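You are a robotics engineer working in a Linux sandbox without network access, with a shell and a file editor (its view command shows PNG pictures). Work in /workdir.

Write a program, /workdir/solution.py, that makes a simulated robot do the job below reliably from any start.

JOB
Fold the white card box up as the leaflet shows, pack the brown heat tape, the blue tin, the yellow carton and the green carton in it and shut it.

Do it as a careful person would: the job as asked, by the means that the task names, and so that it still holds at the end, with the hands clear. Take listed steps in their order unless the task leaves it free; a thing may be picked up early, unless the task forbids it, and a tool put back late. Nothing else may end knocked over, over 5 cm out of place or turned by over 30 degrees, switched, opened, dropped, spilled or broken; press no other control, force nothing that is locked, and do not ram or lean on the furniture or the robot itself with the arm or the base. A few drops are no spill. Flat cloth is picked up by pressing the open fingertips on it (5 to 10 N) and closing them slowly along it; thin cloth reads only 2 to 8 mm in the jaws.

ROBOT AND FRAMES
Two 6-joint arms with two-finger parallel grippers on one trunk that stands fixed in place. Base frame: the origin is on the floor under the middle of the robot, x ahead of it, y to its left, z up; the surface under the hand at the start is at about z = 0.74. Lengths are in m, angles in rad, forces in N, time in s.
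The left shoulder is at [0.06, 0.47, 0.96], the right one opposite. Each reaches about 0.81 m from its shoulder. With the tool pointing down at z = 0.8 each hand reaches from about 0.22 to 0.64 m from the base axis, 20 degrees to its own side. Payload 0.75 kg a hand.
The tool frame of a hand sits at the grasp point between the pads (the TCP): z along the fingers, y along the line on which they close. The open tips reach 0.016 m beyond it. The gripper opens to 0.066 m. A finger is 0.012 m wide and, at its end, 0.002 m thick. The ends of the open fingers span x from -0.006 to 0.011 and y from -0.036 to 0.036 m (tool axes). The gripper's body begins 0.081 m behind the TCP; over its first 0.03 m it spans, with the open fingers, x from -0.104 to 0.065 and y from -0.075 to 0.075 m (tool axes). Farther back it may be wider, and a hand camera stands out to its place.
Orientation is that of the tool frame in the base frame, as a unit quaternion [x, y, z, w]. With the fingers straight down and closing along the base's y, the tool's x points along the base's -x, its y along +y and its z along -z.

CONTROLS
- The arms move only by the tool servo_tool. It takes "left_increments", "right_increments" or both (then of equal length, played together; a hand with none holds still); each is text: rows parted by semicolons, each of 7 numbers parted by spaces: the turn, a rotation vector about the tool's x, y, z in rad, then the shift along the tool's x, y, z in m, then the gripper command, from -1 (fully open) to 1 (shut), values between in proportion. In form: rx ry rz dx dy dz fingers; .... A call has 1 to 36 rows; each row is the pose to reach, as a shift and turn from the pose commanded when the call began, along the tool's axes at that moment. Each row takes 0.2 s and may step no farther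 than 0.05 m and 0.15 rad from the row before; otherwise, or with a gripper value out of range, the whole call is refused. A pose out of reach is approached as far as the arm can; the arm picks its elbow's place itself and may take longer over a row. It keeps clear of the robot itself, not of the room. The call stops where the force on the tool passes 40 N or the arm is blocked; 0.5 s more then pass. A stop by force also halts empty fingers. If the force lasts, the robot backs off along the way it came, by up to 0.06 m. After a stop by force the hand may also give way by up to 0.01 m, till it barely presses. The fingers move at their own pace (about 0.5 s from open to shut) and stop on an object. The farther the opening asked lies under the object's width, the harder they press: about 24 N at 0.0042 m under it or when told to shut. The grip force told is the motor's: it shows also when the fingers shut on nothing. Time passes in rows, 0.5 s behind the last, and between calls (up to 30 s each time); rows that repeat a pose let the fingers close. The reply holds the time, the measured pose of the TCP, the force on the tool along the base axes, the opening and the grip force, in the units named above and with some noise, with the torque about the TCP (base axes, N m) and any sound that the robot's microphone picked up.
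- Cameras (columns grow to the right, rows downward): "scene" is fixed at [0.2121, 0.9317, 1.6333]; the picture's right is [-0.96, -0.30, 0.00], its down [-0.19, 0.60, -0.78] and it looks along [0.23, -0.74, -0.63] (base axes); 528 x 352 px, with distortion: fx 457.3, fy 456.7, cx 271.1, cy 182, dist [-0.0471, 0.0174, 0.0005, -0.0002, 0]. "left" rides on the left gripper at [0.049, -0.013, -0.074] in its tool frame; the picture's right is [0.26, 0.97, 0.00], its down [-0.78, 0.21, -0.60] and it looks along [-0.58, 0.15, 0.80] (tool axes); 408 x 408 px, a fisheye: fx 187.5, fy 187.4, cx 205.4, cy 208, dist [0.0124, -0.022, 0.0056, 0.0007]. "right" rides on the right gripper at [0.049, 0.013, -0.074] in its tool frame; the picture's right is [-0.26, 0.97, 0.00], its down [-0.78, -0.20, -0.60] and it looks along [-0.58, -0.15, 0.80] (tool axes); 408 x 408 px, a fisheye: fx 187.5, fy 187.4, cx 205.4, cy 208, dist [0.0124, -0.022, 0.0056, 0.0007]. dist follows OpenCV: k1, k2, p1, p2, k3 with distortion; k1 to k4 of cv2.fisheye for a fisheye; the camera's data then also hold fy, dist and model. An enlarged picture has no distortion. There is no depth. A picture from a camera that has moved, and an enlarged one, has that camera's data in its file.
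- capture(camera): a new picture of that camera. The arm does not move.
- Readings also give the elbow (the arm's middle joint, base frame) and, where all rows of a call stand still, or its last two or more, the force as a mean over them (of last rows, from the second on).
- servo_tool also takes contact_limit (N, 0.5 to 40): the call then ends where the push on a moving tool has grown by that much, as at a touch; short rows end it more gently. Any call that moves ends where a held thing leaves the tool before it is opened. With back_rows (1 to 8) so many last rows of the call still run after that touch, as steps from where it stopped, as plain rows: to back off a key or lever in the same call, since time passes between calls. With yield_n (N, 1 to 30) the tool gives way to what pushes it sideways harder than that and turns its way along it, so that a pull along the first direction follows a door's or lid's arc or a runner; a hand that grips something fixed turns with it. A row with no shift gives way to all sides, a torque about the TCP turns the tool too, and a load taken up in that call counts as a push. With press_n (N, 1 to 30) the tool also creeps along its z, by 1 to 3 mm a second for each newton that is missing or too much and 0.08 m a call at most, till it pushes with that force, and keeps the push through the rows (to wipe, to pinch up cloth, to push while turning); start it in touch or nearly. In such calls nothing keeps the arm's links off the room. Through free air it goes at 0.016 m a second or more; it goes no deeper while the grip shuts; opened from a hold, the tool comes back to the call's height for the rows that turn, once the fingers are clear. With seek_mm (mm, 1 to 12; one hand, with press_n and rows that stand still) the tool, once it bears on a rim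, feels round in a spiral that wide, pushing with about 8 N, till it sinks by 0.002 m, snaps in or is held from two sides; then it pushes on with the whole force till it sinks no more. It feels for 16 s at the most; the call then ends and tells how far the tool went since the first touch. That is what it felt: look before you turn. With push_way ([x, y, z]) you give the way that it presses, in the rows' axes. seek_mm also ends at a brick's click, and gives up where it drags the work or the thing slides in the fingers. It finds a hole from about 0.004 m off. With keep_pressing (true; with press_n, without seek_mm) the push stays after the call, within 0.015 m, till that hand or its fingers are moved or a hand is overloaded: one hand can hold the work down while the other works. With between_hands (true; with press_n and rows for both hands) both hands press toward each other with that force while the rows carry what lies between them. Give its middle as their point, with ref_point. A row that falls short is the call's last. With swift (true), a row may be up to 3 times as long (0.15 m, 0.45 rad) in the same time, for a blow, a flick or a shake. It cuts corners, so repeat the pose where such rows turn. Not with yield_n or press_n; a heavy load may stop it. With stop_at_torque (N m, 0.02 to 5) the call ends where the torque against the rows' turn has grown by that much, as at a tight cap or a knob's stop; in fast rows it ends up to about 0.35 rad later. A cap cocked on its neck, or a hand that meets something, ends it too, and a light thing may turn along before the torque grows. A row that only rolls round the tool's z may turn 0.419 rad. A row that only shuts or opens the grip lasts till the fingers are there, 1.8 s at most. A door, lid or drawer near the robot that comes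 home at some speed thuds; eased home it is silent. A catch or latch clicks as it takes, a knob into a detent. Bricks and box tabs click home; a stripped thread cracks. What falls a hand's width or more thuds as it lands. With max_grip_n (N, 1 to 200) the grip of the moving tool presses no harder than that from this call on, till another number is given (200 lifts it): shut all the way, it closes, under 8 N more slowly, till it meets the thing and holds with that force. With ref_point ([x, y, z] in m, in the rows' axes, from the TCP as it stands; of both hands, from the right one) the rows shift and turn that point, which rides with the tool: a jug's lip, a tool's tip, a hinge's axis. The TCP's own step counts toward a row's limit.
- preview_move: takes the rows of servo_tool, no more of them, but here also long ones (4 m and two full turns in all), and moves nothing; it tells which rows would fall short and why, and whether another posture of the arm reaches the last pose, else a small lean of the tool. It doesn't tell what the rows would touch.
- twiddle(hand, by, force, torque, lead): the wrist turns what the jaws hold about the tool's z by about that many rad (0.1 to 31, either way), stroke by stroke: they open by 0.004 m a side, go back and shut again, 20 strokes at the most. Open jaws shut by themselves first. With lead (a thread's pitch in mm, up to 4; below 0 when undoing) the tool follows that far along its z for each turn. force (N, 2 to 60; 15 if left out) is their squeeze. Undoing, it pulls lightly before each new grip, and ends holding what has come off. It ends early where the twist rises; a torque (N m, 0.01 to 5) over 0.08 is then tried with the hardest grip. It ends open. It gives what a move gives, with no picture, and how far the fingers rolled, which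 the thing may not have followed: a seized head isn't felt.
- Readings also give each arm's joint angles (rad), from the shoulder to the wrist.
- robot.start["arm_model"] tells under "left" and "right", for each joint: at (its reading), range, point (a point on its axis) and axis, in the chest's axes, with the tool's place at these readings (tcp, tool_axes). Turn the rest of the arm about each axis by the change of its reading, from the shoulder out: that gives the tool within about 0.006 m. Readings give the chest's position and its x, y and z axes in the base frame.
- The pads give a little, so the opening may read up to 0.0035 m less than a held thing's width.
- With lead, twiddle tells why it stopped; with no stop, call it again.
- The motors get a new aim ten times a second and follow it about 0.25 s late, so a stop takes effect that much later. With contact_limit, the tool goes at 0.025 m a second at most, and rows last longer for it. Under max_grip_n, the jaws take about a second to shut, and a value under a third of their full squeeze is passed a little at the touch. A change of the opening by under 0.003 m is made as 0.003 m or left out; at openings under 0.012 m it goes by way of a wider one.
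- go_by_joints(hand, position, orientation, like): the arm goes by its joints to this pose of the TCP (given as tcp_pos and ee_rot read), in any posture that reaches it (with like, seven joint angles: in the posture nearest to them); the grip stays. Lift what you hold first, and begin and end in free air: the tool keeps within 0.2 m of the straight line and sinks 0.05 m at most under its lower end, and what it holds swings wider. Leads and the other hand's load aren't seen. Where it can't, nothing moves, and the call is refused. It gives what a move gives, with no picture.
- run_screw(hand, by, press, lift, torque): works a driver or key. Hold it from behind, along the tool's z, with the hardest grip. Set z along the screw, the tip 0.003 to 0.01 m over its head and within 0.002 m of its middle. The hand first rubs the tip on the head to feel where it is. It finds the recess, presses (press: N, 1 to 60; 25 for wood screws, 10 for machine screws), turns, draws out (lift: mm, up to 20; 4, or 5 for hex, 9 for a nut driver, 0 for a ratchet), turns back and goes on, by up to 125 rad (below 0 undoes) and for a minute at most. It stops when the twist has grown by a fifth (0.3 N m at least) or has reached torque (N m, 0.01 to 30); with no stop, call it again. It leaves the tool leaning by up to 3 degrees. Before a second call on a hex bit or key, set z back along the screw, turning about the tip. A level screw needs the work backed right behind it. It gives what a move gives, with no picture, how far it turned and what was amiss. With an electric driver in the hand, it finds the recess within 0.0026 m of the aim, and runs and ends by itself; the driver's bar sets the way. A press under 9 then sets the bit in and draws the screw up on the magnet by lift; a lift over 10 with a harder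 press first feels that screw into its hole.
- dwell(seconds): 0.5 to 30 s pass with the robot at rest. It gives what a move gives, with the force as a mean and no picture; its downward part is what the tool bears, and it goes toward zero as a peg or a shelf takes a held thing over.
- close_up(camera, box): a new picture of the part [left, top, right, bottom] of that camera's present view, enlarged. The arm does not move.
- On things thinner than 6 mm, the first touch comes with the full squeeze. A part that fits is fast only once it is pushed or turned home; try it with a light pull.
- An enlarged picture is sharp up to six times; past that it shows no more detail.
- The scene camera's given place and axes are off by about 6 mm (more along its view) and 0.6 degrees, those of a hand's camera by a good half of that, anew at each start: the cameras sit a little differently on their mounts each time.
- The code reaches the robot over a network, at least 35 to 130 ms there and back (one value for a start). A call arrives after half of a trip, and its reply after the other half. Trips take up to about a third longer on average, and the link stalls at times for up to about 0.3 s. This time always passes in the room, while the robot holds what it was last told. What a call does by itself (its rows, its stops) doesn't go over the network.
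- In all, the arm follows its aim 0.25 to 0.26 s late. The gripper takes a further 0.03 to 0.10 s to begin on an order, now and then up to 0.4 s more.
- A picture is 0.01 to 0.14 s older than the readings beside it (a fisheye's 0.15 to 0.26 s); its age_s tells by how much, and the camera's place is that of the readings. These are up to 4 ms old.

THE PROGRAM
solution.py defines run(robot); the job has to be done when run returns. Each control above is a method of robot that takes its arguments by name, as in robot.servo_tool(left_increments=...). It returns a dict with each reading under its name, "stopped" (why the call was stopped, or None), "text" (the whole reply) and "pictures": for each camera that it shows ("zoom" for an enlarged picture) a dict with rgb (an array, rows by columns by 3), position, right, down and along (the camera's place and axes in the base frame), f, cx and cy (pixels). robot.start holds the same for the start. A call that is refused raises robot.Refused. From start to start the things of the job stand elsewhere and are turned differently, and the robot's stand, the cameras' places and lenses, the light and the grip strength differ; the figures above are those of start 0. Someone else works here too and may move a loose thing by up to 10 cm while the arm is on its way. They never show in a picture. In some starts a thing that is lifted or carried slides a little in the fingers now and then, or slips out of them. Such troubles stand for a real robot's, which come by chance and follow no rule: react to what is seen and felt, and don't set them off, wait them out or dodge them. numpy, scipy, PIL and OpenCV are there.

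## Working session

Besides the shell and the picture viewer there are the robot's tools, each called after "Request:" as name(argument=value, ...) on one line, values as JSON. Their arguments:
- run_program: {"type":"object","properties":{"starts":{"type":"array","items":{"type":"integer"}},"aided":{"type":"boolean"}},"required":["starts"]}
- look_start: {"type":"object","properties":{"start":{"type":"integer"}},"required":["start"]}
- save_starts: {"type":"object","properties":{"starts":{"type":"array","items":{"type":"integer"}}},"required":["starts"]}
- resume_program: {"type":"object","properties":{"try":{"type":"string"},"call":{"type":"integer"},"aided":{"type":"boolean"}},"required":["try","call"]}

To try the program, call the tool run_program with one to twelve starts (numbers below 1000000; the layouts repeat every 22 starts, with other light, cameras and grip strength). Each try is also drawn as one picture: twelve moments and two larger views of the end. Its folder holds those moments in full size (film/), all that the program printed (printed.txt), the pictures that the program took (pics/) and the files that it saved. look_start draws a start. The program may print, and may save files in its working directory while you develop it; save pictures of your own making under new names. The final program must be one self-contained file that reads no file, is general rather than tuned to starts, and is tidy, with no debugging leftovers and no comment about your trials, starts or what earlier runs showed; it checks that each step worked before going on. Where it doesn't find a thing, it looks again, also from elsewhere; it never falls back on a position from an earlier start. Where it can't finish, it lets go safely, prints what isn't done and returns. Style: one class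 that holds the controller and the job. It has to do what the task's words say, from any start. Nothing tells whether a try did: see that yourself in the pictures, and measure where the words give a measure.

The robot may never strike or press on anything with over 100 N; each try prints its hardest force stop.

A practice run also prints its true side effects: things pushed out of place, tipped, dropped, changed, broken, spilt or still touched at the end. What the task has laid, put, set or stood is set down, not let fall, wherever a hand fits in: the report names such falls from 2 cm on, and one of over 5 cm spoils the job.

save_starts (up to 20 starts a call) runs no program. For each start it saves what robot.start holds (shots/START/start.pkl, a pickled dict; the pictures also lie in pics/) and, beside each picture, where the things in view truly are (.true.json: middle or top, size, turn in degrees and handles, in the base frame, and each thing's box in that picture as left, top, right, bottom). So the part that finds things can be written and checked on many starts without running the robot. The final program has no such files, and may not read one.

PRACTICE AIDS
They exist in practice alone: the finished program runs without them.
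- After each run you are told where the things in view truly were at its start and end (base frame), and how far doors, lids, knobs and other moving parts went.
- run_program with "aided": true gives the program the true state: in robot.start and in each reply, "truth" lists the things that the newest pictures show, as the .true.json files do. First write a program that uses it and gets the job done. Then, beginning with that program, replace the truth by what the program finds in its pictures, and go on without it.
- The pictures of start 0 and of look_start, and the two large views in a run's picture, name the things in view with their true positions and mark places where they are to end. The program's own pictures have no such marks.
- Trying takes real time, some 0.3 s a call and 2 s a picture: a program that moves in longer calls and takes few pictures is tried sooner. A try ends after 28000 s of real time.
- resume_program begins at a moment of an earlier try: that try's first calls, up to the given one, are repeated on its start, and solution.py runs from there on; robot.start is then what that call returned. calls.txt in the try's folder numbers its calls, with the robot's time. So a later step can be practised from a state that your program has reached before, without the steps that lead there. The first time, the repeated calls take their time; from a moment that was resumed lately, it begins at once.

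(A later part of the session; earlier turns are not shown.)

View /workdir/tmp/m.png

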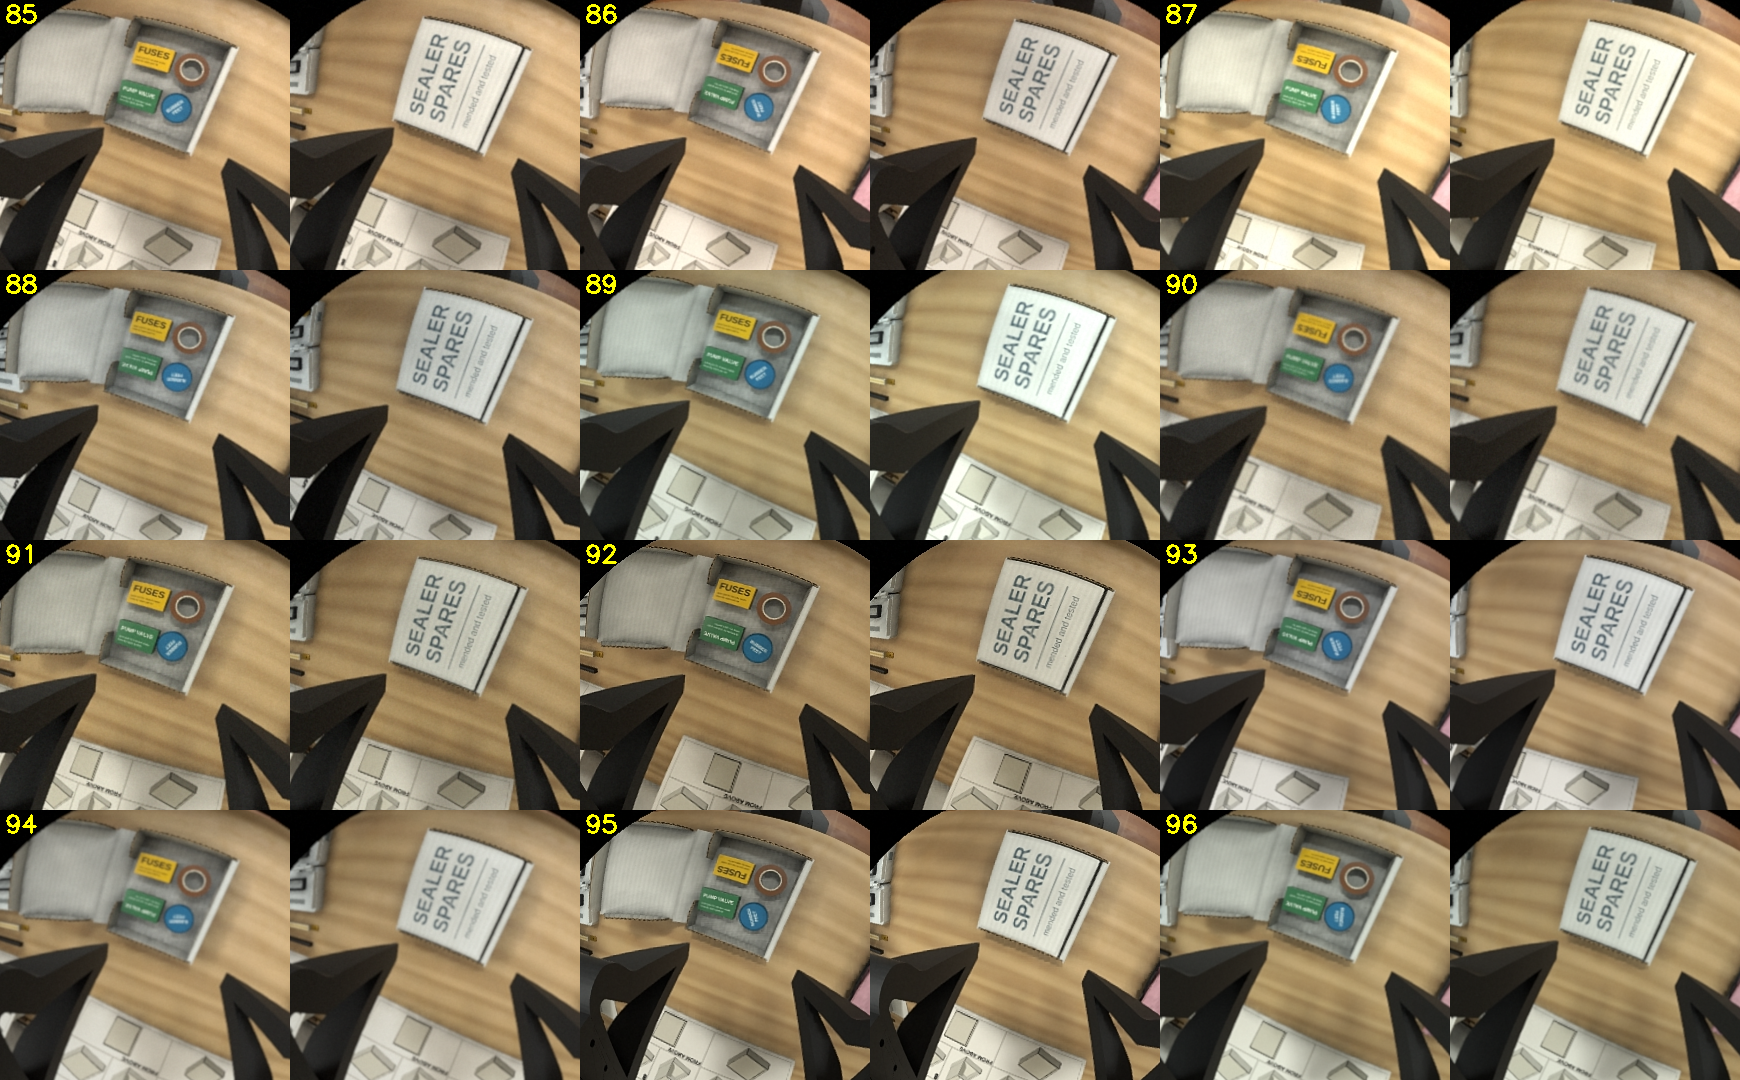

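```bash
cd /workdir; awk '$1>=500' runs/094_start91/calls.txt | awk '{printf "%s:%s:%s  ", $1,$2,substr($4,1,3)} END{print ""}' | fold -w 200
python3 - <<'E'
import glob,cv2,numpy as np
d='/workdir/runs/094_start91'
calls=[int(l.split()[0]) for l in open(d+'/calls.txt') if l.split()[-1] in('capture','close_up')]
files=sorted(f for f in glob.glob(d+'/pics/*.png') if '/000_' not in f); P=list(zip(calls[-len(files):],files))[-24:-4]
ims=[]
for c,f in P:
    im=cv2.resize(cv2.imread(f),(360,360)); cv2.putText(im,str(c),(5,22),0,.8,(0,255,255),2); ims.append(im)
cv2.imwrite('/workdir/tmp/m.png',np.vstack([np.hstack(ims[i:i+5]) for i in range(0,20,5)]))
E
```

```text
500:1082.6:ser  501:1084.7:ser  502:1086.1:ser  503:1088.4:ser  504:1088.5:cap  505:1093.5:ser  506:1093.7:cap  507:1095.2:ser  508:1096.3:ser  509:1097.3:ser  510:1098.8:ser  511:1099.9:ser  512:1102
.6:ser  513:1106.1:ser  514:1106.2:cap  515:1108.8:ser  516:1109.9:ser  517:1111.0:ser  518:1113.0:ser  519:1114.5:ser  520:1116.8:ser  521:1116.9:cap  522:1121.4:ser  523:1121.5:cap  524:1124.2:ser  
525:1124.3:cap  526:1128.0:ser  527:1128.1:cap  528:1130.9:ser  529:1132.0:ser  530:1133.0:ser  531:1134.5:ser  532:1135.6:ser  533:1138.1:ser  534:1142.0:ser  535:1142.2:cap  536:1143.8:ser  537:1144
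.8:ser  538:1145.8:ser  539:1147.9:ser  540:1149.4:ser  541:1151.7:ser  542:1151.8:cap  543:1154.2:ser  544:1154.4:cap  545:1158.6:ser  546:1160.3:ser  547:1164.6:ser  548:1164.7:cap  549:1166.3:ser  
550:1167.5:ser  551:1168.5:ser  552:1170.0:ser  553:1171.1:ser  554:1174.6:ser  555:1176.5:ser  556:1180.6:ser  557:1182.3:ser  558:1187.6:ser  559:1187.7:cap  560:1195.5:ser  561:1197.2:ser  562:1202
.7:ser  563:1202.8:cap  564:1208.3:ser  565:1210.0:ser  566:1214.5:ser  567:1214.6:cap  568:1216.2:ser  569:1217.3:ser  570:1218.8:ser  571:1219.8:ser  572:1222.5:ser  573:1226.6:ser  574:1226.8:cap  
575:1228.6:ser  576:1229.7:ser  577:1231.7:ser  578:1233.2:ser  579:1235.5:ser  580:1235.7:cap  581:1239.7:ser  582:1241.3:ser  583:1246.6:ser  584:1246.7:cap  585:1254.2:ser  586:1254.3:cap  587:1257
.5:ser  588:1261.8:ser  589:1262.9:ser  590:1267.8:ser  591:1271.3:ser  592:1273.6:ser  593:1279.2:ser  594:1280.5:ser  595:1280.7:cap  596:1283.8:ser  597:1287.3:ser  598:1295.8:ser  599:1297.2:ser  
600:1300.7:ser  601:1308.7:ser  602:1311.3:ser  603:1313.0:ser  604:1314.8:ser  605:1318.5:ser  606:1320.2:ser  607:1322.5:ser  608:1322.6:cap  609:1327.6:ser  610:1329.2:ser  
```

View /workdir/tmp/m.png

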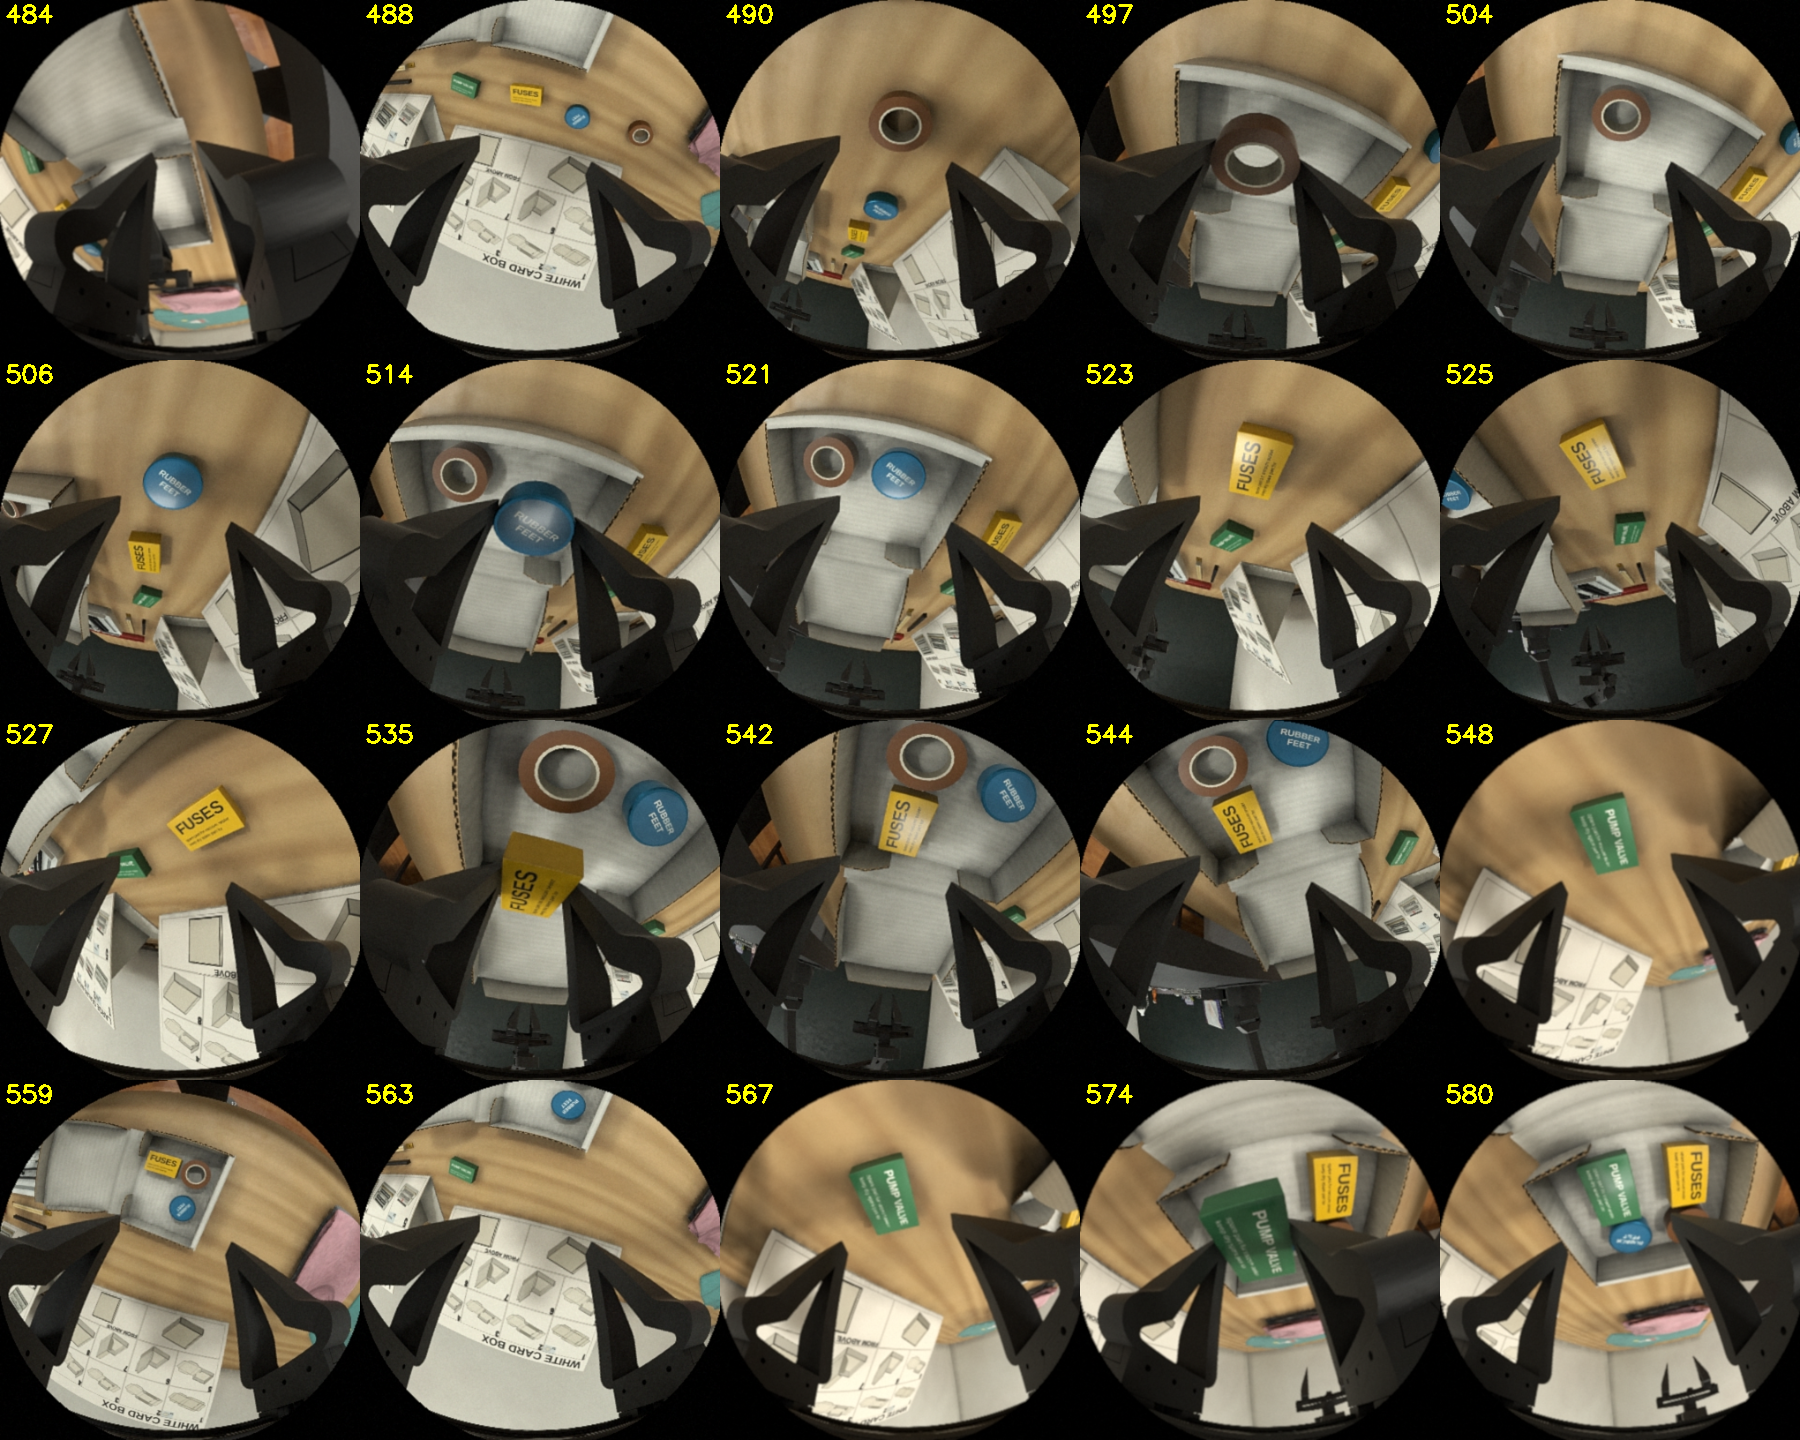

